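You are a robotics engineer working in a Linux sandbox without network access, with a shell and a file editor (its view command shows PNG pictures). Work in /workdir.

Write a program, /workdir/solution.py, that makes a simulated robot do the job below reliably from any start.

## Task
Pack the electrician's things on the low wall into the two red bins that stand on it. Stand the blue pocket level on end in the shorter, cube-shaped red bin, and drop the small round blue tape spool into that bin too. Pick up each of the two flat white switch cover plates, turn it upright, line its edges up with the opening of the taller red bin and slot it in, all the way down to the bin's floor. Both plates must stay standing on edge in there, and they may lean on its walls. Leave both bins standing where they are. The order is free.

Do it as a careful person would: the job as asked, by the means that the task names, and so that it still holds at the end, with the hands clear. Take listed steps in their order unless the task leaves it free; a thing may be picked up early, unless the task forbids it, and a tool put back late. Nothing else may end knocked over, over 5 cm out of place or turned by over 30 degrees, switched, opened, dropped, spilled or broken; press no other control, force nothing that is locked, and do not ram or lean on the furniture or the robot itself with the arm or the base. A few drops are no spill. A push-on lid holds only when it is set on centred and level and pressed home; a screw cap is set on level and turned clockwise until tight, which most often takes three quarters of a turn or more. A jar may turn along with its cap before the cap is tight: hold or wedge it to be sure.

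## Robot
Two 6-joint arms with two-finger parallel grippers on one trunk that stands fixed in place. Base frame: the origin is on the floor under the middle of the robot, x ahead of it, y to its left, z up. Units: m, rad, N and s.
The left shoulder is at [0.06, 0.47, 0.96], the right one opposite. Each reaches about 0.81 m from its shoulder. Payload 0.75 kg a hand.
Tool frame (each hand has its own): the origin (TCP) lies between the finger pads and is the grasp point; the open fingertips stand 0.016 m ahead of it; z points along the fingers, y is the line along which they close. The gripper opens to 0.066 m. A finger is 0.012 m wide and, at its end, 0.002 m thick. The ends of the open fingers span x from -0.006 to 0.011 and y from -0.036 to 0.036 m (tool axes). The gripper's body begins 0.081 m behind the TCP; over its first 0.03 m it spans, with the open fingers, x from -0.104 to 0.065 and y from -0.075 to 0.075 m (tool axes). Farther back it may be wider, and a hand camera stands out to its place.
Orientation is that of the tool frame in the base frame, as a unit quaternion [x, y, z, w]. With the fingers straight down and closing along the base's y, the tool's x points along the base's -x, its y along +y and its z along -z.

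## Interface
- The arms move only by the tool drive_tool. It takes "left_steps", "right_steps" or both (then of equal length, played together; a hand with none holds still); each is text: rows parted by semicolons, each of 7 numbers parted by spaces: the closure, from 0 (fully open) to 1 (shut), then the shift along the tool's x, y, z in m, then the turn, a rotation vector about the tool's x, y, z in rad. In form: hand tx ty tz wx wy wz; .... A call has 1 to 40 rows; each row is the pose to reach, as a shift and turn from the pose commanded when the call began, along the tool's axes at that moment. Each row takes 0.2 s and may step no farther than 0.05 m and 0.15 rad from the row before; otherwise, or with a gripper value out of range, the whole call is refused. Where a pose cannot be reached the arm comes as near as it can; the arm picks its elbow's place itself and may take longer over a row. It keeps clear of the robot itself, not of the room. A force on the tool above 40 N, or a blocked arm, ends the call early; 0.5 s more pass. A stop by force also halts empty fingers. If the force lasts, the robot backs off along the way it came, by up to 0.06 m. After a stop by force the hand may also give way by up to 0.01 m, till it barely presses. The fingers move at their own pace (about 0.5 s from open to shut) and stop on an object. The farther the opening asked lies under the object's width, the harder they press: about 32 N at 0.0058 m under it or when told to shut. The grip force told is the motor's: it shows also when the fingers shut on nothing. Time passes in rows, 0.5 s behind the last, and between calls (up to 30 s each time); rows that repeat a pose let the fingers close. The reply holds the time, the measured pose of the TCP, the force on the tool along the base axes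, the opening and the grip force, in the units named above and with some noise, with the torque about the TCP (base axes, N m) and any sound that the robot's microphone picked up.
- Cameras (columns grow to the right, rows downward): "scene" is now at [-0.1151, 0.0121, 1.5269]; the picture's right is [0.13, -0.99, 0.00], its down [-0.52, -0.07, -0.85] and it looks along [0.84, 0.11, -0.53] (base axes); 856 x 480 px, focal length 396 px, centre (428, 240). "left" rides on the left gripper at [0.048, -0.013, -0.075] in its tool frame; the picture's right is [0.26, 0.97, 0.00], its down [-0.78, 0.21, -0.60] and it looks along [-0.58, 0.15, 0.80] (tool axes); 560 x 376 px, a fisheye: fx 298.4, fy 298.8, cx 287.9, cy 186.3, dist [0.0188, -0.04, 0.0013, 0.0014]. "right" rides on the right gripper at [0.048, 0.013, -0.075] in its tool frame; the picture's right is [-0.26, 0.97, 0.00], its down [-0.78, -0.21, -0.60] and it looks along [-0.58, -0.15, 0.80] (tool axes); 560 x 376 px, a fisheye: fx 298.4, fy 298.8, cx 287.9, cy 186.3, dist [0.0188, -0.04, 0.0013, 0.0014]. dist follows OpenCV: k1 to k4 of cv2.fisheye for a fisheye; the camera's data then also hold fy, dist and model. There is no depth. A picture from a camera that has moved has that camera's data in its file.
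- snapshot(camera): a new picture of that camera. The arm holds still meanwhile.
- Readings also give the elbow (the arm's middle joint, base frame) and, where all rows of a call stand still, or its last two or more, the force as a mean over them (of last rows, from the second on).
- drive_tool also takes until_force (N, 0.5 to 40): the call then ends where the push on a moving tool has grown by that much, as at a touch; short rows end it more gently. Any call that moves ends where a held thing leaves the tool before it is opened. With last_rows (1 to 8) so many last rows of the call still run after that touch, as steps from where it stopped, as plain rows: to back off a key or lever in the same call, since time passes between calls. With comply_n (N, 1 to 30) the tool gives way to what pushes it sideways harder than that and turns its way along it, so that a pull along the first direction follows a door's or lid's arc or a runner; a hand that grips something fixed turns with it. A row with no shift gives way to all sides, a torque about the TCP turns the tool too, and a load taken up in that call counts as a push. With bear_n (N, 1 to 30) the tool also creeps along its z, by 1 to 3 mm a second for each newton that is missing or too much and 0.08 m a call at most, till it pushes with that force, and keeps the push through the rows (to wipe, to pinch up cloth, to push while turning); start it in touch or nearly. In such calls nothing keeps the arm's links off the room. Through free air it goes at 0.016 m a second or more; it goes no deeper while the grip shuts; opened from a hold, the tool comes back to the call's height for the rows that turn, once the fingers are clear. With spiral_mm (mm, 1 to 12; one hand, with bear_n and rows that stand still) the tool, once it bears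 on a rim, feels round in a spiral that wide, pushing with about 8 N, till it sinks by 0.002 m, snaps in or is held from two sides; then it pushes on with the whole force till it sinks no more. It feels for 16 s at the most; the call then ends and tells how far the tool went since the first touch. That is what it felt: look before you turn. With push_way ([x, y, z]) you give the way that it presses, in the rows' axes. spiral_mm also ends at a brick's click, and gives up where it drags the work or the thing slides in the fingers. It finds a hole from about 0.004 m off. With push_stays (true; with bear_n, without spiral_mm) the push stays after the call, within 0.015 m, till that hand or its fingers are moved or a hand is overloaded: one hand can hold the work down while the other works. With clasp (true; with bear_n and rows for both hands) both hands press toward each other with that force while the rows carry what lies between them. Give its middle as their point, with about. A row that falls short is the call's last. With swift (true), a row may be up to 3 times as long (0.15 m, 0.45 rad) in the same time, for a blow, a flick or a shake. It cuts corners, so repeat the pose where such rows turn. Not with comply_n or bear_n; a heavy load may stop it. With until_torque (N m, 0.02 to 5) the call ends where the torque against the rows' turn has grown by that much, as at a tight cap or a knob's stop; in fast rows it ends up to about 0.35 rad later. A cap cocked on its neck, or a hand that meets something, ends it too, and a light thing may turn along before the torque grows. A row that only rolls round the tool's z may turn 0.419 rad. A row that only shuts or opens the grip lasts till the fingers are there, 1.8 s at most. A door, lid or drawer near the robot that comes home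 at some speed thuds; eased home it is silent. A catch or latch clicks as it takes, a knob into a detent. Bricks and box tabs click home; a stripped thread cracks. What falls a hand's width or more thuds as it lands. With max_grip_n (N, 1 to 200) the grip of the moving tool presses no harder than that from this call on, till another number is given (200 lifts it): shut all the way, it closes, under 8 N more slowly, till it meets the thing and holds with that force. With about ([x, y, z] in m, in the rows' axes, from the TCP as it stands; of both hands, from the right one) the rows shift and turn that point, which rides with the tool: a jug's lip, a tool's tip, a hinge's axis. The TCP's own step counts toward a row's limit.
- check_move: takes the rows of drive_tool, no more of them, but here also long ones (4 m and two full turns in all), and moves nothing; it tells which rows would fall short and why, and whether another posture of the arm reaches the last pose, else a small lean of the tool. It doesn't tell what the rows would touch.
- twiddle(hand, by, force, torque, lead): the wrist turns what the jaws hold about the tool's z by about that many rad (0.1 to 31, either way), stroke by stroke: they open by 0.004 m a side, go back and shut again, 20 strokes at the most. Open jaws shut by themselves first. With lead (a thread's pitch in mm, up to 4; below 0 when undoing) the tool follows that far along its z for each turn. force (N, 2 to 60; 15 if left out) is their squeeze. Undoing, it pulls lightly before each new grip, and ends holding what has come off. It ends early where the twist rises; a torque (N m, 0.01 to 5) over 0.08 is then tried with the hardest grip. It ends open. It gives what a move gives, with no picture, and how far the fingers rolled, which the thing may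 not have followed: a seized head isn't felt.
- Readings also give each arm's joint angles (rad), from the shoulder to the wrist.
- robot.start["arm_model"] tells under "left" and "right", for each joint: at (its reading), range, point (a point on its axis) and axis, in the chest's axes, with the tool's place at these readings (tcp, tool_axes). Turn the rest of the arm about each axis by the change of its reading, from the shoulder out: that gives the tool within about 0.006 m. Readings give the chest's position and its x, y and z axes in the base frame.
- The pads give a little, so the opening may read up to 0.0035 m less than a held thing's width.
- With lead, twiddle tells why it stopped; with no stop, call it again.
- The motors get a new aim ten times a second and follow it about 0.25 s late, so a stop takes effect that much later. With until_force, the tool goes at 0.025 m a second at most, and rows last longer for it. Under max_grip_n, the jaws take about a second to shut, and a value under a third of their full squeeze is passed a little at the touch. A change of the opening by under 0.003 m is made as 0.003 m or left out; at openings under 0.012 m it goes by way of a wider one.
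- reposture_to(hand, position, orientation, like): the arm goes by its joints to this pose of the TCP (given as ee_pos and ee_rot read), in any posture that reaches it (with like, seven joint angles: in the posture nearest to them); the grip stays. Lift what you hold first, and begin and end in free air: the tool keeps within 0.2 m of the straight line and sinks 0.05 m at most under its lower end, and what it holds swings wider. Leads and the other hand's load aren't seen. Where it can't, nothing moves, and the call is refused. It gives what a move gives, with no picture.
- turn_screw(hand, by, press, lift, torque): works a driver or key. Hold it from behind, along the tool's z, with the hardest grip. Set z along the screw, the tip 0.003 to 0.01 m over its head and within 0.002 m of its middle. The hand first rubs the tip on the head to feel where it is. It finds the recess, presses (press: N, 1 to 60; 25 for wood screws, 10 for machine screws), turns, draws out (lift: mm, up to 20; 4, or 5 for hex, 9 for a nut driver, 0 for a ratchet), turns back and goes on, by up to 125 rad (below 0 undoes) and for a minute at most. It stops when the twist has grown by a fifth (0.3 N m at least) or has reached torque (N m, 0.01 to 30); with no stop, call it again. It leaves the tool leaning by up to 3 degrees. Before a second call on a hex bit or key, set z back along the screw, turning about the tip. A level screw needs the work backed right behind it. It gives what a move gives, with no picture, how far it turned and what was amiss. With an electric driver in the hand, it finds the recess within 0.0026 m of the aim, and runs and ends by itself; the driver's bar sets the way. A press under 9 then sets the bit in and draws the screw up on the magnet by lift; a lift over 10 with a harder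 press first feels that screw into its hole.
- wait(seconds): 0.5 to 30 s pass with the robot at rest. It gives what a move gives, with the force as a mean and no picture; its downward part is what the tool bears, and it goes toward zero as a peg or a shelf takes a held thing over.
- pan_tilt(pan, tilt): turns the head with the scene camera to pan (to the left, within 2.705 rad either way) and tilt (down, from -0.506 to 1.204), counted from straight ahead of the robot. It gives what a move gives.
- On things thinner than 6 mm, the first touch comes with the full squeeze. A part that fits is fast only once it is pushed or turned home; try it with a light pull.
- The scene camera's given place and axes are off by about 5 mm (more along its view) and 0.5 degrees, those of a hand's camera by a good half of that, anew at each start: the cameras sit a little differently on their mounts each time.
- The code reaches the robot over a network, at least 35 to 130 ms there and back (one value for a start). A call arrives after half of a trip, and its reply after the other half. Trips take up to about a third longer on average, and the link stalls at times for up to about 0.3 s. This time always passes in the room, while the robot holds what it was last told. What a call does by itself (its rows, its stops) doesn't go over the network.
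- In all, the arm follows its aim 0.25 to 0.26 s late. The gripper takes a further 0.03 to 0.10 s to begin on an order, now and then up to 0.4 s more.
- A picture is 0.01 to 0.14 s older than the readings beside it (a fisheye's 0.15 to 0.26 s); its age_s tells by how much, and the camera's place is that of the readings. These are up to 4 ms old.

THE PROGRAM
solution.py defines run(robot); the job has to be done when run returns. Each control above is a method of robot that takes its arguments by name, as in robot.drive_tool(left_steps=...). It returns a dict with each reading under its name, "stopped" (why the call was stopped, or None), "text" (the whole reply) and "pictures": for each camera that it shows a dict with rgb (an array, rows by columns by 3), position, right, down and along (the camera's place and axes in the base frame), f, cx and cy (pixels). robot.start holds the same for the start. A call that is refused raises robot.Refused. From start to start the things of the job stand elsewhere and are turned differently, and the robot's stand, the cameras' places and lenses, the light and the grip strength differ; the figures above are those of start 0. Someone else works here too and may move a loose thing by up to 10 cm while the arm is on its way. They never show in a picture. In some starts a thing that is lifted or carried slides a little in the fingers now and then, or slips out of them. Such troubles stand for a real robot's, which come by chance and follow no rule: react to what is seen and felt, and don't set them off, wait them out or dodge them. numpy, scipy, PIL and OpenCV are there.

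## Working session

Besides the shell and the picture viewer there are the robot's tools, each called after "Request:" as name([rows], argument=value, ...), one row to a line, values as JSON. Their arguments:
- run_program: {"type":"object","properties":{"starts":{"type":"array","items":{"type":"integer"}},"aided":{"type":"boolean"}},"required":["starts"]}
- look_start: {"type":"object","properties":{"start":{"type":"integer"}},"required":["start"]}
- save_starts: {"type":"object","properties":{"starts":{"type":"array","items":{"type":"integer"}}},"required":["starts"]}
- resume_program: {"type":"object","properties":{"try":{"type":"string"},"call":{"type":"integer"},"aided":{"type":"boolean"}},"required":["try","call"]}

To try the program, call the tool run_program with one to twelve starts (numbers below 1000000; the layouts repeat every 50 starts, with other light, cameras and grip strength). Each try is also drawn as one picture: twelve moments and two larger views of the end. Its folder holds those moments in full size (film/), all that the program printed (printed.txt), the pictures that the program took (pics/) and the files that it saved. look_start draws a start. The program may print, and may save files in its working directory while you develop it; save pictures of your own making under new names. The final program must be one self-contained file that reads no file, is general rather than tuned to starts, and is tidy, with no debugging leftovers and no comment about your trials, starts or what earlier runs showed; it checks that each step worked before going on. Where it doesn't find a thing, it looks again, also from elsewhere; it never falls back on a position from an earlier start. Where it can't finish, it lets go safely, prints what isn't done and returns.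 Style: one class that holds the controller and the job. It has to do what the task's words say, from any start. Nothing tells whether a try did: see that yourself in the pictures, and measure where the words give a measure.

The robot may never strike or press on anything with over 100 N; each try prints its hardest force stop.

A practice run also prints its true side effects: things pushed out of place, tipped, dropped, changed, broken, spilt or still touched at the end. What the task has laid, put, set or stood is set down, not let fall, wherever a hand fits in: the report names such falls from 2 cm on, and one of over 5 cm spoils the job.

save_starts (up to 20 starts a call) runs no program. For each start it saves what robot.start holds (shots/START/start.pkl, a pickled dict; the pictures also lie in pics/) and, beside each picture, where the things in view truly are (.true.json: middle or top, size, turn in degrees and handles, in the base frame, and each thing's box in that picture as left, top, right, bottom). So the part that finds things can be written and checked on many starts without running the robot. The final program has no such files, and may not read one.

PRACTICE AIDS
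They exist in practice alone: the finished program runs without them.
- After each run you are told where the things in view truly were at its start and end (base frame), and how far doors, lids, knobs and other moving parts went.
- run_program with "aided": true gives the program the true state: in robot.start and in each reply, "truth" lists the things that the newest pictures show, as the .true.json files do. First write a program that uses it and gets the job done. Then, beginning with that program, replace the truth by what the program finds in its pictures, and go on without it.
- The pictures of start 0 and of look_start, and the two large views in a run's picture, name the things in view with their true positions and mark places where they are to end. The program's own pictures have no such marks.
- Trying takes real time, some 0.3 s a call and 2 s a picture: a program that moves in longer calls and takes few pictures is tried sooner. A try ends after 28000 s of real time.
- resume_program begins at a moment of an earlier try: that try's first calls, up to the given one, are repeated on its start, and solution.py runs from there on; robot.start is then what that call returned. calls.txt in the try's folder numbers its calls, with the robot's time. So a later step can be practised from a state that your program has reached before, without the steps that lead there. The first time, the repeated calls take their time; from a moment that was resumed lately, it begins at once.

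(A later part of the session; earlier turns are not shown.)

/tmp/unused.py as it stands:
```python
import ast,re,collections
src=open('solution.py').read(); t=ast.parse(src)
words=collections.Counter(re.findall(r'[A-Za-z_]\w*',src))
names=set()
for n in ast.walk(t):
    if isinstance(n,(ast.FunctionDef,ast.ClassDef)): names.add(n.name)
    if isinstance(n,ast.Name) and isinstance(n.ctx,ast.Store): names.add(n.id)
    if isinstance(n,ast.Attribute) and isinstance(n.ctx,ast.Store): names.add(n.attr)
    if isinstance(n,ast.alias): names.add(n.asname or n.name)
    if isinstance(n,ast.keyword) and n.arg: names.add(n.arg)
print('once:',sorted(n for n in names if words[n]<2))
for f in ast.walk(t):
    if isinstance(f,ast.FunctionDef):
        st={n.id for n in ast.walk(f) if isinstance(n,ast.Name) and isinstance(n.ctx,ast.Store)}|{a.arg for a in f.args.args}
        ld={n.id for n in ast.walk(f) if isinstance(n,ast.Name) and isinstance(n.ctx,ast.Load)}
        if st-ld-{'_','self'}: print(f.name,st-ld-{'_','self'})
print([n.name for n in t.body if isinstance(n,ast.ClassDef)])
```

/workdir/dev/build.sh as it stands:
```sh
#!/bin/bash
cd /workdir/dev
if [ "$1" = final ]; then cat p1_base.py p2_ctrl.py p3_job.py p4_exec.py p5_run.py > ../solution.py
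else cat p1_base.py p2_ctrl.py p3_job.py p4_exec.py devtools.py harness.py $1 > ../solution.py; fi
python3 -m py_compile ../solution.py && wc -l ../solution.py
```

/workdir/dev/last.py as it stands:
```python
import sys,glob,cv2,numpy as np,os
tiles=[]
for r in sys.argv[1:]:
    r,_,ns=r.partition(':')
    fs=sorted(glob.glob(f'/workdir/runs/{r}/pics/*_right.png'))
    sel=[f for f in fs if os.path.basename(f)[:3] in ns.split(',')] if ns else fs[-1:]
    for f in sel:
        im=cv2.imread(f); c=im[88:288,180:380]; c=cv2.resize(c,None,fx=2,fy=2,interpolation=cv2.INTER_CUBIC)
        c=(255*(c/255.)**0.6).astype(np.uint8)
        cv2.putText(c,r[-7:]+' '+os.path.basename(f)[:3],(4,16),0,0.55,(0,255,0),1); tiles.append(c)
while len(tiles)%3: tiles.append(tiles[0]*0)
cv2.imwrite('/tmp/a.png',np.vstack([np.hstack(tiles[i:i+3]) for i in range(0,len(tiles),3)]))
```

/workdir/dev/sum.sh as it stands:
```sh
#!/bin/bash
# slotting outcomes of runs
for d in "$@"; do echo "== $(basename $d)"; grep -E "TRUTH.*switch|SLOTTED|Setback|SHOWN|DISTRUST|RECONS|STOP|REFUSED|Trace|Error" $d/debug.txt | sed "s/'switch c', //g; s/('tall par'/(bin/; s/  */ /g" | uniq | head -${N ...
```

```bash
cd /workdir/dev; N=30 W=170 ./sum.sh ../runs/073_start{539,128,179} | grep -v -E "REFUSED|RECONS"; python3 last.py 073_start604 073_start539 073_start622 073_start128 073_start179 073_start90; grep -n -E "PLAN|Setback|SHOWN| gap " ../runs/073_start179/debug.txt | tail -42 | cut -c1-170
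```

```text
== 073_start539
 TRUTH v54 [((0.579, -0.149, 0.933), 176.0), (bin, (0.582, -0.143, 0.939), 98.0)]
 SLOTTED second plate planned [-4. 3.] est [ 0. 3. -6.] lean 0 true [-6. 4. -6.]
 TRUTH v85 [((0.579, -0.151, 0.933), 23.0), ((0.558, -0.152, 0.932), -172.0), (bin, (0.582, -0.146, 0.939), 99.0)]
 SLOTTED first plate planned [-4. 14.] est [ 0. 24. -7.] lean 11 true [-4. 4. -6.] [-2. 25. -7.]
== 073_start128
 SHOWN v34 0.97/0.96/27
 TRUTH v39 [((0.587, 0.027, 0.933), 80.0), (bin, (0.587, 0.028, 0.939), -80.0)]
 SLOTTED first plate planned [270. -3.] est [ 2. -0. -6.] lean 0 true [-1. 0. -6.]
 TRUTH v54 [((0.589, 0.025, 0.933), 73.0), ((0.59, 0.018, 0.933), 73.0), (bin, (0.589, 0.024, 0.939), -77.0)]
 SLOTTED second plate planned [270. -10.] est [-5. 0. -6.] lean 0 true [ 1. -0. -6.] [-6. 0. -6.]
== 073_start179
Setback: the spool isn't where it was
 SHOWN v53 0.99/0.99/21
Setback: the right hand finds no way to reach the tall bin
Setback: the second plate can't be slotted in as it is held
 TRUTH v75 [((0.561, -0.012, 0.933), -45.0), (bin, (0.563, -0.014, 0.939), 134.0)]
 SLOTTED second plate planned [274. 3.] est [ 3. 0. -6.] lean 0 true [ 3. 0. -6.]
 SHOWN v98 0.99/0.99/23
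 TRUTH v105 [((0.563, -0.011, 0.933), -44.0), ((0.584, -0.031, 0.932), 132.0), (bin, (0.566, -0.013, 0.939), 135.0)]
 SLOTTED first plate planned [274. -12.] est [-26. 0. -8.] lean 14 true [ 4. 1. -6.] [-25. -0. -7.]
42:   c113 gap 0.060 -> 0.0605
43:   c117 gap 0.066 -> 0.0660
48:   c123 gap 0.066 -> 0.0660
51:  PLAN second plate 1.1s ('cl 0.0098', array([0.33, 0.64, 1.04, 0.07, 1.47, 0.4 ]), '', '', '')
57:  PLAN second plate 0.3s ('cl 0.0109', array([0.35, 0.68, 0.96, 0.07, 1.5 , 0.27]), '', '', '')
63:  PLAN second plate 0.2s ('cl 0.0115', array([ 0.36,  0.67,  0.97,  0.08,  1.5 , -0.07]), '', '', '')
70:  PLAN second plate 0.3s ('cl 0.0108', array([ 0.36,  0.63,  1.05,  0.07,  1.47, -0.39]), '', '', '')
77:  PLAN second plate 0.1s ('cl 0.0118', array([ 0.36,  0.62,  1.07,  0.07,  1.46, -0.76]), '', '', '')
83:  PLAN second plate 0.0s ('cl 0.0101', array([ 0.09,  0.45,  2.43, -0.61, -1.36,  1.76]), '', '', '')
84:   c196 gap 0.036 -> 0.0361
89:   c214 gap 0.000 -> 0.0044
93:   SHOWN v53 0.99/0.99/21
95:  PLAN tall bin 0.7s ('cl 0.0029', array([ 0.69,  0.64,  0.64, -2.96, -0.92, -0.11]), array([274.,   3.]), 'drop 21', 'hold 43')
100:  PLAN tall bin 0.0s None
101:Setback: the right hand finds no way to reach the tall bin
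103:  PLAN second plate 0.0s ('cl 0.0185', array([ 0.3 ,  0.47,  2.39, -0.23, -1.29,  1.7 ]), '', '', '')
106:  PLAN second plate 0.0s ('cl 0.0142', array([ 0.29,  0.48,  2.37, -0.26, -1.29,  1.7 ]), '', '', '')
109:   release right at [ 0.4776 -0.271   0.8759] err [ 0.3 -0.6  1.4] 0.3° F [-7.6, -1.7, 10.1] gap 0.0044
110:   c262 gap 0.029 -> 0.0295
112:Setback: the second plate can't be slotted in as it is held
114:  PLAN second plate 0.5s ('cl 0.0104', array([ 0.36,  0.61,  1.08,  0.06,  1.45, -1.22]), '', '', '')
115:   c276 gap 0.066 -> 0.0660
121:  PLAN second plate 0.0s ('cl 0.0083', array([ 0.05,  0.46,  2.39, -0.76, -1.36,  1.81]), '', '', '')
122:   c291 gap 0.036 -> 0.0361
127:   c308 gap 0.000 -> 0.0044
131:  PLAN tall bin 0.6s ('cl 0.0032', array([0.68, 0.47, 1.09, 0.37, 0.44, 2.83]), array([274.,   3.]), 'drop 32', 'hold 60')
137:   release right at [ 0.5591 -0.009   1.0162] err [-0.9  1.5  2. ] 0.4° F [3.2, 2.3, 7.2] gap 0.0044
138:   c337 gap 0.013 -> 0.0134
139:   c340 gap 0.066 -> 0.0658
143:  PLAN first plate 2.4s ('cl 0.0094', array([0.13, 0.57, 1.15, 0.06, 1.43, 0.2 ]), '', '', '')
149:  PLAN first plate 1.6s ('cl 0.0094', array([0.13, 0.56, 1.17, 0.07, 1.42, 0.14]), '', '', '')
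155:  PLAN first plate 1.0s ('cl 0.0094', array([ 0.13,  0.51,  1.26,  0.07,  1.38, -0.9 ]), '', '', '')
162:  PLAN first plate 0.5s ('cl 0.0094', array([ 0.14,  0.48,  1.3 ,  0.06,  1.37, -0.62]), '', '', '')
169:  PLAN first plate 0.0s ('cl 0.0091', array([-0.27,  0.45,  2.46, -0.9 , -1.42,  1.79]), '', '', '')
170:   c401 gap 0.036 -> 0.0359
175:   c418 gap 0.000 -> 0.0044
180:   SHOWN v98 0.99/0.99/23
182:  PLAN tall bin 1.1s ('cl 0.0017', array([0.64, 0.51, 0.97, 0.33, 0.61, 2.87]), array([274., -10.]), 'drop 26', 'hold 54')
186:  PLAN tall bin 1.1s ('cl 0.0018', array([0.65, 0.51, 0.93, 0.28, 0.67, 2.9 ]), array([274., -12.]), 'drop 26', 'hold 53')
192:   release right at [ 0.5708 -0.022   1.0129] err [0.9 0.2 3.6] 0.4° F [3.4, 1.5, 5.9] gap 0.0044
193:   c467 gap 0.013 -> 0.0134
194:   c470 gap 0.066 -> 0.0660
```

View /tmp/a.png

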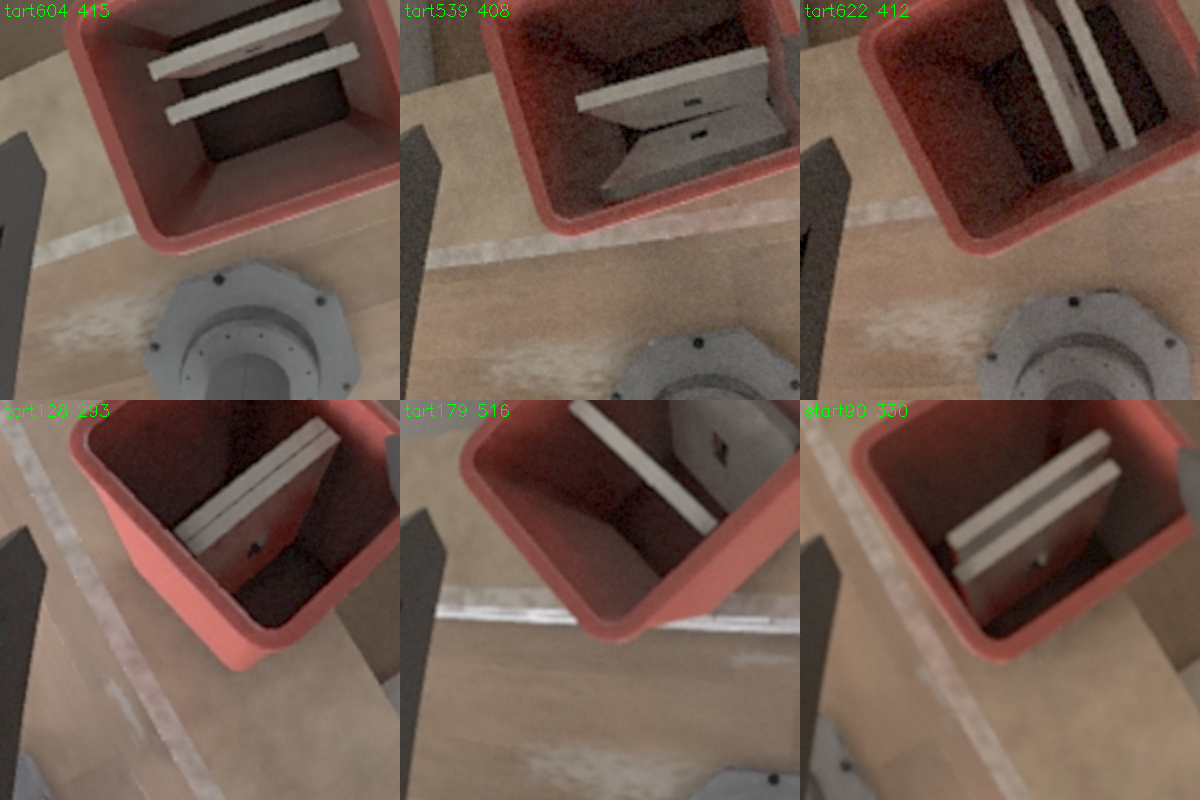

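```bash
cd /workdir/dev; ./build.sh final; cd ..; awk 'length>120' solution.py; python3 /tmp/unused.py; cp solution.py dev/bak/final_v7.py; for p in p1_base p2_ctrl p3_job p4_exec; do cp dev/$p.py dev/bak/${p}_c15b.py; done; grep -n -i -E "open\(|truth|debug|start [0-9]|trial|TODO" solution.py
```

```text
2093 ../solution.py
once: ['__init__', 'max_grip_n', 'orientation', 'repeat', 'returnPoints']
['Setback', 'Packer']
```

Request:
run_program(starts=[600,603,613,617,620,629,630,637,640,654])

```text
start 600: the program ran to its end; ended at 381 s after 311 calls; force stops 0; side effects: none; picture: runs/074_start600/film.png
truly, at the start (base frame, m): pocket level middle [0.59, 0.247, 0.883], turned 66.0 degrees; thread tape spool middle [0.554, -0.022, 0.878], turned -22.0 degrees; switch cover plate middle [0.565, -0.328, 0.875], turned 13.0 degrees; switch cover plate middle [0.56, -0.447, 0.875], turned -90.0 degrees; tall parts bin middle [0.572, -0.14, 0.939], turned 105.0 degrees; parts bin middle [0.57, 0.42, 0.919], turned -90.0 degrees
truly, at the end (base frame, m): pocket level middle [0.597, 0.394, 0.961], turned 136.0 degrees; parts bin top [0.57, 0.419, 0.876], turned -90.0 degrees; thread tape spool middle [0.558, 0.431, 0.882], turned -13.0 degrees; switch cover plate middle [0.571, -0.134, 0.933], turned 73.0 degrees; tall parts bin top [0.572, -0.14, 0.876], turned 105.0 degrees; switch cover plate middle [0.574, -0.152, 0.933], turned 96.0 degrees; bottle cap middle [0.575, -0.691, 1.162], turned -90.0 degrees; steel water bottle middle [0.575, -0.691, 0.997], turned -90.0 degrees; sealed wire nut pack middle [0.564, -0.576, 0.906], turned -100.0 degrees; shed door key middle [0.531, 0.619, 0.873], turned to -0.0 degrees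 (shut -22.0, open 22.0); key bunch middle [0.57, 0.557, 0.879], turned -90.0 degrees; parts bin middle [0.57, 0.419, 0.919], turned -90.0 degrees; side door key middle [0.57, 0.639, 0.873], turned to 0.0 degrees (shut -22.0, open 22.0)
truly, parts that move: shed door key turns from -22 (shut) to 22 (open) degrees: -0 at the start, -0 to -0 on the way, -0 at the end; side door key turns from -22 (shut) to 22 (open) degrees: 0 at the start, 0 to 0 on the way, 0 at the end; front door key turns from -22 (shut) to 22 (open) degrees: 0 at the start, 0 to 0 on the way, 0 at the end

start 603: the program ran to its end; ended at 372 s after 310 calls; force stops 0; side effects: none; picture: runs/074_start603/film.png
truly, at the start (base frame, m): pocket level middle [0.576, 0.231, 0.883], turned 65.0 degrees; thread tape spool middle [0.541, 0.019, 0.878], turned 45.0 degrees; switch cover plate middle [0.591, -0.273, 0.875], turned -80.0 degrees; tall parts bin top [0.556, -0.091, 0.876], turned 22.0 degrees; switch cover plate middle [0.56, -0.416, 0.875], turned -144.0 degrees; tall parts bin middle [0.556, -0.091, 0.939], turned 22.0 degrees; shed door key middle [0.531, 0.619, 0.873], turned to -0.0 degrees (shut -22.0, open 22.0); side door key middle [0.57, 0.639, 0.873], turned to 0.0 degrees (shut -22.0, open 22.0); key bunch middle [0.57, 0.557, 0.879], turned -90.0 degrees
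truly, at the end (base frame, m): pocket level middle [0.598, 0.392, 0.961], turned 159.0 degrees; parts bin top [0.569, 0.413, 0.876], turned 9.0 degrees; thread tape spool middle [0.552, 0.422, 0.882], turned 52.0 degrees; switch cover plate middle [0.559, -0.094, 0.933], turned -94.0 degrees; tall parts bin top [0.555, -0.091, 0.876], turned 22.0 degrees; switch cover plate middle [0.554, -0.08, 0.933], turned -70.0 degrees; bottle cap middle [0.575, -0.69, 1.162], turned -90.0 degrees; steel water bottle middle [0.575, -0.69, 0.997], turned -90.0 degrees; sealed wire nut pack middle [0.564, -0.576, 0.906], turned -100.0 degrees; shed door key middle [0.531, 0.619, 0.873], turned to -0.0 degrees (shut -22.0, open 22.0); key bunch middle [0.57, 0.557, 0.879], turned -90.0 degrees; parts bin middle [0.569, 0.413, 0.919], turned 9.0 degrees; side door key middle [0.57, 0.639, 0.873], turned to 0.0 degrees (shut -22.0, open 22.0)
truly, parts that move: shed door key turns from -22 (shut) to 22 (open) degrees: -0 at the start, -0 to -0 on the way, -0 at the end; side door key turns from -22 (shut) to 22 (open) degrees: 0 at the start, 0 to 0 on the way, 0 at the end; front door key turns from -22 (shut) to 22 (open) degrees: 0 at the start, 0 to 0 on the way, 0 at the end

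start 613: the program ran to its end; ended at 438 s after 350 calls; force stops 0; side effects: none; picture: runs/074_start613/film.png
truly, at the start (base frame, m): pocket level middle [0.582, 0.254, 0.883], turned 78.0 degrees; thread tape spool middle [0.561, 0.002, 0.878], turned -40.0 degrees; switch cover plate middle [0.55, -0.33, 0.875], turned -90.0 degrees; switch cover plate middle [0.56, -0.447, 0.875], turned -90.0 degrees; tall parts bin middle [0.575, -0.171, 0.939], turned 158.0 degrees; shed door key middle [0.531, 0.619, 0.873], turned to -0.0 degrees (shut -22.0, open 22.0); side door key middle [0.57, 0.639, 0.873], turned to 0.0 degrees (shut -22.0, open 22.0); key bunch middle [0.57, 0.557, 0.879], turned -90.0 degrees
truly, at the end (base frame, m): pocket level middle [0.595, 0.397, 0.961], turned 137.0 degrees; parts bin top [0.57, 0.42, 0.876], turned -90.0 degrees; thread tape spool middle [0.558, 0.432, 0.882], turned -49.0 degrees; switch cover plate middle [0.568, -0.17, 0.933], turned -160.0 degrees; tall parts bin top [0.573, -0.17, 0.876], turned 158.0 degrees; switch cover plate middle [0.564, -0.179, 0.933], turned -110.0 degrees; bottle cap middle [0.575, -0.69, 1.162], turned -90.0 degrees; steel water bottle middle [0.575, -0.69, 0.997], turned -90.0 degrees; sealed wire nut pack middle [0.564, -0.576, 0.906], turned -100.0 degrees; shed door key middle [0.531, 0.619, 0.873], turned to -0.0 degrees (shut -22.0, open 22.0); parts bin middle [0.57, 0.42, 0.919], turned -90.0 degrees; key bunch middle [0.57, 0.557, 0.879], turned -90.0 degrees; side door key middle [0.57, 0.639, 0.873], turned to 0.0 degrees (shut -22.0, open 22.0)
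truly, parts that move: shed door key turns from -22 (shut) to 22 (open) degrees: -0 at the start, -0 to -0 on the way, -0 at the end; side door key turns from -22 (shut) to 22 (open) degrees: 0 at the start, 0 to 0 on the way, 0 at the end; front door key turns from -22 (shut) to 22 (open) degrees: 0 at the start, 0 to 0 on the way, 0 at the end

start 617: the program ran to its end; ended at 400 s after 340 calls; force stops 0; side effects: none; picture: runs/074_start617/film.png
truly, at the start (base frame, m): pocket level middle [0.576, 0.192, 0.883], turned -130.0 degrees; thread tape spool middle [0.546, -0.07, 0.878], turned -154.0 degrees; switch cover plate middle [0.557, -0.31, 0.875], turned 179.0 degrees; switch cover plate middle [0.56, -0.447, 0.875], turned -90.0 degrees; tall parts bin middle [0.586, -0.189, 0.939], turned 179.0 degrees; shed door key middle [0.531, 0.619, 0.873], turned to -0.0 degrees (shut -22.0, open 22.0); side door key middle [0.57, 0.639, 0.873], turned to 0.0 degrees (shut -22.0, open 22.0); key bunch middle [0.57, 0.557, 0.879], turned -90.0 degrees; front door key middle [0.609, 0.619, 0.873], turned to 0.0 degrees (shut -22.0, open 22.0)
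truly, at the end (base frame, m): pocket level middle [0.598, 0.322, 0.961], turned -32.0 degrees; parts bin top [0.57, 0.344, 0.876], turned 4.0 degrees; thread tape spool middle [0.563, 0.349, 0.882], turned -134.0 degrees; switch cover plate middle [0.586, -0.191, 0.933], turned 48.0 degrees; tall parts bin top [0.586, -0.189, 0.876], turned 179.0 degrees; switch cover plate middle [0.585, -0.177, 0.933], turned -93.0 degrees; bottle cap middle [0.575, -0.69, 1.162], turned -90.0 degrees; steel water bottle middle [0.575, -0.69, 0.997], turned -90.0 degrees; sealed wire nut pack middle [0.564, -0.576, 0.906], turned -100.0 degrees; shed door key middle [0.531, 0.619, 0.873], turned to -0.0 degrees (shut -22.0, open 22.0); key bunch middle [0.57, 0.557, 0.879], turned -90.0 degrees; side door key middle [0.57, 0.639, 0.873], turned to 0.0 degrees (shut -22.0, open 22.0)
truly, parts that move: shed door key turns from -22 (shut) to 22 (open) degrees: -0 at the start, -0 to -0 on the way, -0 at the end; side door key turns from -22 (shut) to 22 (open) degrees: 0 at the start, 0 to 0 on the way, 0 at the end; front door key turns from -22 (shut) to 22 (open) degrees: 0 at the start, 0 to 0 on the way, 0 at the end
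Setback: the first plate isn't where it was

start 620: the program ran to its end; ended at 475 s after 392 calls; force stops 0; side effects: none; picture: runs/074_start620/film.png
truly, at the start (base frame, m): pocket level middle [0.556, 0.284, 0.883], turned -93.0 degrees; thread tape spool middle [0.567, 0.056, 0.878], turned -144.0 degrees; switch cover plate middle [0.545, -0.298, 0.875], turned 90.0 degrees; switch cover plate middle [0.56, -0.447, 0.875], turned -90.0 degrees; tall parts bin middle [0.563, -0.102, 0.939], turned -78.0 degrees
truly, at the end (base frame, m): pocket level middle [0.611, 0.418, 0.961], turned -34.0 degrees; parts bin top [0.584, 0.44, 0.876], turned -179.0 degrees; thread tape spool middle [0.574, 0.449, 0.882], turned -152.0 degrees; switch cover plate middle [0.566, -0.103, 0.933], turned 142.0 degrees; tall parts bin top [0.565, -0.102, 0.876], turned -79.0 degrees; switch cover plate middle [0.562, -0.087, 0.933], turned 104.0 degrees; bottle cap middle [0.575, -0.691, 1.162], turned -90.0 degrees; steel water bottle middle [0.575, -0.691, 0.997], turned -90.0 degrees; sealed wire nut pack middle [0.564, -0.576, 0.906], turned -100.0 degrees; shed door key middle [0.531, 0.619, 0.873], turned to -0.0 degrees (shut -22.0, open 22.0); key bunch middle [0.57, 0.557, 0.879], turned -90.0 degrees; parts bin middle [0.584, 0.44, 0.919], turned -179.0 degrees; side door key middle [0.57, 0.639, 0.873], turned to 0.0 degrees (shut -22.0, open 22.0)
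truly, parts that move: shed door key turns from -22 (shut) to 22 (open) degrees: -0 at the start, -0 to -0 on the way, -0 at the end; front door key turns from -22 (shut) to 22 (open) degrees: 0 at the start, 0 to 0 on the way, 0 at the end; side door key turns from -22 (shut) to 22 (open) degrees: 0 at the start, 0 to 0 on the way, 0 at the end
Setback: the second plate isn't where it was

start 629: the program ran to its end; ended at 444 s after 351 calls; force stops 0; side effects: none; picture: runs/074_start629/film.png
truly, at the start (base frame, m): pocket level middle [0.568, 0.273, 0.883], turned -133.0 degrees; thread tape spool middle [0.581, 0.12, 0.878], turned -47.0 degrees; switch cover plate middle [0.55, -0.28, 0.875], turned -90.0 degrees; switch cover plate middle [0.56, -0.397, 0.875], turned -90.0 degrees; tall parts bin middle [0.564, -0.014, 0.939], turned 134.0 degrees
truly, at the end (base frame, m): pocket level middle [0.592, 0.51, 0.961], turned 44.0 degrees; parts bin top [0.566, 0.487, 0.876], turned 84.0 degrees; thread tape spool middle [0.554, 0.472, 0.882], turned 34.0 degrees; switch cover plate middle [0.562, -0.012, 0.933], turned 132.0 degrees; switch cover plate middle [0.574, -0.023, 0.933], turned -41.0 degrees; bottle cap middle [0.575, -0.64, 1.162], turned -90.0 degrees; steel water bottle middle [0.575, -0.64, 0.997], turned -90.0 degrees; parts bin middle [0.566, 0.487, 0.919], turned 84.0 degrees; sealed wire nut pack middle [0.564, -0.526, 0.906], turned -100.0 degrees; shed door key middle [0.531, 0.669, 0.873], turned to -0.0 degrees (shut -22.0, open 22.0); key bunch middle [0.57, 0.607, 0.879], turned -90.0 degrees; side door key middle [0.57, 0.689, 0.873], turned to 0.0 degrees (shut -22.0, open 22.0)
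truly, parts that move: shed door key turns from -22 (shut) to 22 (open) degrees: -0 at the start, -0 to -0 on the way, -0 at the end; side door key turns from -22 (shut) to 22 (open) degrees: 0 at the start, 0 to 0 on the way, 0 at the end; front door key turns from -22 (shut) to 22 (open) degrees: 0 at the start, 0 to 0 on the way, 0 at the end

start 630: the program ran to its end; ended at 395 s after 320 calls; force stops 0; side effects: none; picture: runs/074_start630/film.png
truly, at the start (base frame, m): pocket level middle [0.557, 0.18, 0.883], turned 100.0 degrees; thread tape spool middle [0.553, -0.05, 0.878], turned -22.0 degrees; switch cover plate middle [0.556, -0.365, 0.875], turned -178.0 degrees; switch cover plate middle [0.56, -0.497, 0.875], turned -90.0 degrees; tall parts bin middle [0.561, -0.223, 0.939], turned -85.0 degrees; shed door key middle [0.531, 0.569, 0.873], turned to -0.0 degrees (shut -22.0, open 22.0); side door key middle [0.57, 0.589, 0.873], turned to 0.0 degrees (shut -22.0, open 22.0); key bunch middle [0.57, 0.507, 0.879], turned -90.0 degrees; front door key middle [0.609, 0.569, 0.873], turned to 0.0 degrees (shut -22.0, open 22.0)
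truly, at the end (base frame, m): pocket level middle [0.569, 0.319, 0.961], turned -102.0 degrees; parts bin top [0.564, 0.355, 0.876], turned 148.0 degrees; thread tape spool middle [0.561, 0.374, 0.882], turned -47.0 degrees; switch cover plate middle [0.558, -0.223, 0.933], turned 39.0 degrees; tall parts bin top [0.561, -0.222, 0.876], turned -84.0 degrees; switch cover plate middle [0.572, -0.219, 0.933], turned 65.0 degrees; bottle cap middle [0.575, -0.74, 1.162], turned -90.0 degrees; sealed wire nut pack middle [0.552, -0.628, 0.906], turned -91.0 degrees; shed door key middle [0.531, 0.569, 0.873], turned to -0.0 degrees (shut -22.0, open 22.0); steel water bottle middle [0.575, -0.74, 0.997], turned -90.0 degrees; key bunch middle [0.57, 0.507, 0.879], turned -90.0 degrees; side door key middle [0.57, 0.589, 0.873], turned to 0.0 degrees (shut -22.0, open 22.0); parts bin middle [0.564, 0.355, 0.919], turned 148.0 degrees
truly, parts that move: shed door key turns from -22 (shut) to 22 (open) degrees: -0 at the start, -0 to -0 on the way, -0 at the end; side door key turns from -22 (shut) to 22 (open) degrees: 0 at the start, 0 to 0 on the way, 0 at the end; front door key turns from -22 (shut) to 22 (open) degrees: 0 at the start, 0 to 0 on the way, 0 at the end

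start 637: the program ran to its end; ended at 563 s after 456 calls; force stops 0; side effects: none; picture: runs/074_start637/film.png
truly, at the start (base frame, m): pocket level middle [0.569, 0.186, 0.883], turned 74.0 degrees; thread tape spool middle [0.595, -0.03, 0.878], turned -50.0 degrees; switch cover plate middle [0.565, -0.363, 0.875], turned 29.0 degrees; switch cover plate middle [0.56, -0.497, 0.875], turned -90.0 degrees; tall parts bin middle [0.562, -0.132, 0.939], turned -9.0 degrees
truly, at the end (base frame, m): pocket level middle [0.607, 0.367, 0.961], turned -21.0 degrees; parts bin top [0.577, 0.383, 0.876], turned 106.0 degrees; thread tape spool middle [0.565, 0.389, 0.882], turned -28.0 degrees; switch cover plate middle [0.556, -0.133, 0.933], turned -79.0 degrees; tall parts bin top [0.559, -0.131, 0.876], turned -7.0 degrees; switch cover plate middle [0.558, -0.12, 0.933], turned -95.0 degrees; bottle cap middle [0.575, -0.741, 1.162], turned -90.0 degrees; shed door key middle [0.531, 0.569, 0.873], turned to -0.0 degrees (shut -22.0, open 22.0); sealed wire nut pack middle [0.564, -0.626, 0.906], turned -100.0 degrees; steel water bottle middle [0.575, -0.741, 0.997], turned -90.0 degrees; key bunch middle [0.57, 0.507, 0.879], turned -90.0 degrees; side door key middle [0.57, 0.589, 0.873], turned to 0.0 degrees (shut -22.0, open 22.0); parts bin middle [0.577, 0.383, 0.919], turned 106.0 degrees
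truly, parts that move: shed door key turns from -22 (shut) to 22 (open) degrees: -0 at the start, -0 to -0 on the way, -0 at the end; front door key turns from -22 (shut) to 22 (open) degrees: 0 at the start, 0 to 0 on the way, 0 at the end; side door key turns from -22 (shut) to 22 (open) degrees: 0 at the start, 0 to 0 on the way, 0 at the end
Setback: a path is out of the right arm's reach
Setback: the second plate can't be slotted in as it is held
Setback: the first plate has turned in the fingers

start 640: the program ran to its end; ended at 368 s after 302 calls; force stops 0; side effects: none; picture: runs/074_start640/film.png
truly, at the start (base frame, m): pocket level middle [0.578, 0.257, 0.883], turned 69.0 degrees; thread tape spool middle [0.544, 0.09, 0.878], turned 106.0 degrees; switch cover plate middle [0.577, -0.282, 0.875], turned -171.0 degrees; switch cover plate middle [0.56, -0.397, 0.875], turned -90.0 degrees; tall parts bin middle [0.582, -0.005, 0.939], turned -175.0 degrees
truly, at the end (base frame, m): pocket level middle [0.608, 0.49, 0.961], turned 73.0 degrees; parts bin top [0.578, 0.473, 0.876], turned 70.0 degrees; thread tape spool middle [0.563, 0.465, 0.882], turned 180.0 degrees; switch cover plate middle [0.584, -0.005, 0.933], turned -70.0 degrees; tall parts bin top [0.582, -0.005, 0.876], turned -176.0 degrees; switch cover plate middle [0.58, -0.018, 0.933], turned 80.0 degrees; bottle cap middle [0.575, -0.64, 1.162], turned -90.0 degrees; steel water bottle middle [0.575, -0.64, 0.997], turned -90.0 degrees; sealed wire nut pack middle [0.562, -0.526, 0.906], turned -98.0 degrees; parts bin middle [0.578, 0.473, 0.919], turned 70.0 degrees; shed door key middle [0.531, 0.669, 0.873], turned to -0.0 degrees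 (shut -22.0, open 22.0); key bunch middle [0.57, 0.607, 0.879], turned -90.0 degrees; side door key middle [0.57, 0.689, 0.873], turned to 0.0 degrees (shut -22.0, open 22.0)
truly, parts that move: shed door key turns from -22 (shut) to 22 (open) degrees: -0 at the start, -0 to -0 on the way, -0 at the end; side door key turns from -22 (shut) to 22 (open) degrees: 0 at the start, 0 to 0 on the way, 0 at the end; front door key turns from -22 (shut) to 22 (open) degrees: 0 at the start, 0 to 0 on the way, 0 at the end
Setback: the level has shifted

start 654: the program ran to its end; ended at 424 s after 344 calls; force stops 0; side effects: none; picture: runs/074_start654/film.png
truly, at the start (base frame, m): pocket level middle [0.59, 0.138, 0.883], turned 106.0 degrees; thread tape spool middle [0.598, -0.091, 0.878], turned -3.0 degrees; switch cover plate middle [0.55, -0.38, 0.875], turned -90.0 degrees; switch cover plate middle [0.56, -0.497, 0.875], turned -90.0 degrees; tall parts bin middle [0.57, -0.25, 0.939], turned -90.0 degrees
truly, at the end (base frame, m): pocket level middle [0.591, 0.359, 0.961], turned 26.0 degrees; parts bin top [0.559, 0.373, 0.876], turned 15.0 degrees; thread tape spool middle [0.552, 0.387, 0.882], turned 37.0 degrees; switch cover plate middle [0.567, -0.251, 0.933], turned 168.0 degrees; tall parts bin top [0.57, -0.25, 0.876], turned -90.0 degrees; switch cover plate middle [0.577, -0.25, 0.933], turned -179.0 degrees; bottle cap middle [0.575, -0.74, 1.162], turned -90.0 degrees; shed door key middle [0.531, 0.569, 0.873], turned to -0.0 degrees (shut -22.0, open 22.0); steel water bottle middle [0.575, -0.74, 0.997], turned -90.0 degrees; sealed wire nut pack middle [0.564, -0.626, 0.906], turned -100.0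 degrees; key bunch middle [0.57, 0.507, 0.879], turned -90.0 degrees; side door key middle [0.57, 0.589, 0.873], turned to 0.0 degrees (shut -22.0, open 22.0); parts bin middle [0.559, 0.373, 0.919], turned 15.0 degrees; front door key middle [0.609, 0.569, 0.873], turned to 0.0 degrees (shut -22.0, open 22.0)
truly, parts that move: shed door key turns from -22 (shut) to 22 (open) degrees: -0 at the start, -0 to -0 on the way, -0 at the end; side door key turns from -22 (shut) to 22 (open) degrees: 0 at the start, 0 to 0 on the way, 0 at the end; front door key turns from -22 (shut) to 22 (open) degrees: 0 at the start, 0 to 0 on the way, 0 at the end
```

```bash
cd /workdir/dev; cat > both.py <<'E'
import sys,glob,cv2,numpy as np,os,json
tiles=[]
for r in sorted(glob.glob(f'/workdir/runs/{sys.argv[1]}_*')):
    col=[]
    for cam in ('left','right'):
        f=sorted(glob.glob(f'{r}/pics/*_{cam}.png'))[-1]; im=cv2.imread(f)[20:260,170:430]
        c=(255*(im/255.)**0.6).astype(np.uint8); cv2.putText(c,r[-3:]+' '+cam,(4,16),0,0.55,(0,255,0),1); col.append(c)
    tiles.append(np.vstack(col))
cv2.imwrite('/tmp/a.png',np.vstack([np.hstack(tiles[:5]),np.hstack(tiles[5:])]))
E
python3 both.py 074
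```

```text
(no output)
```

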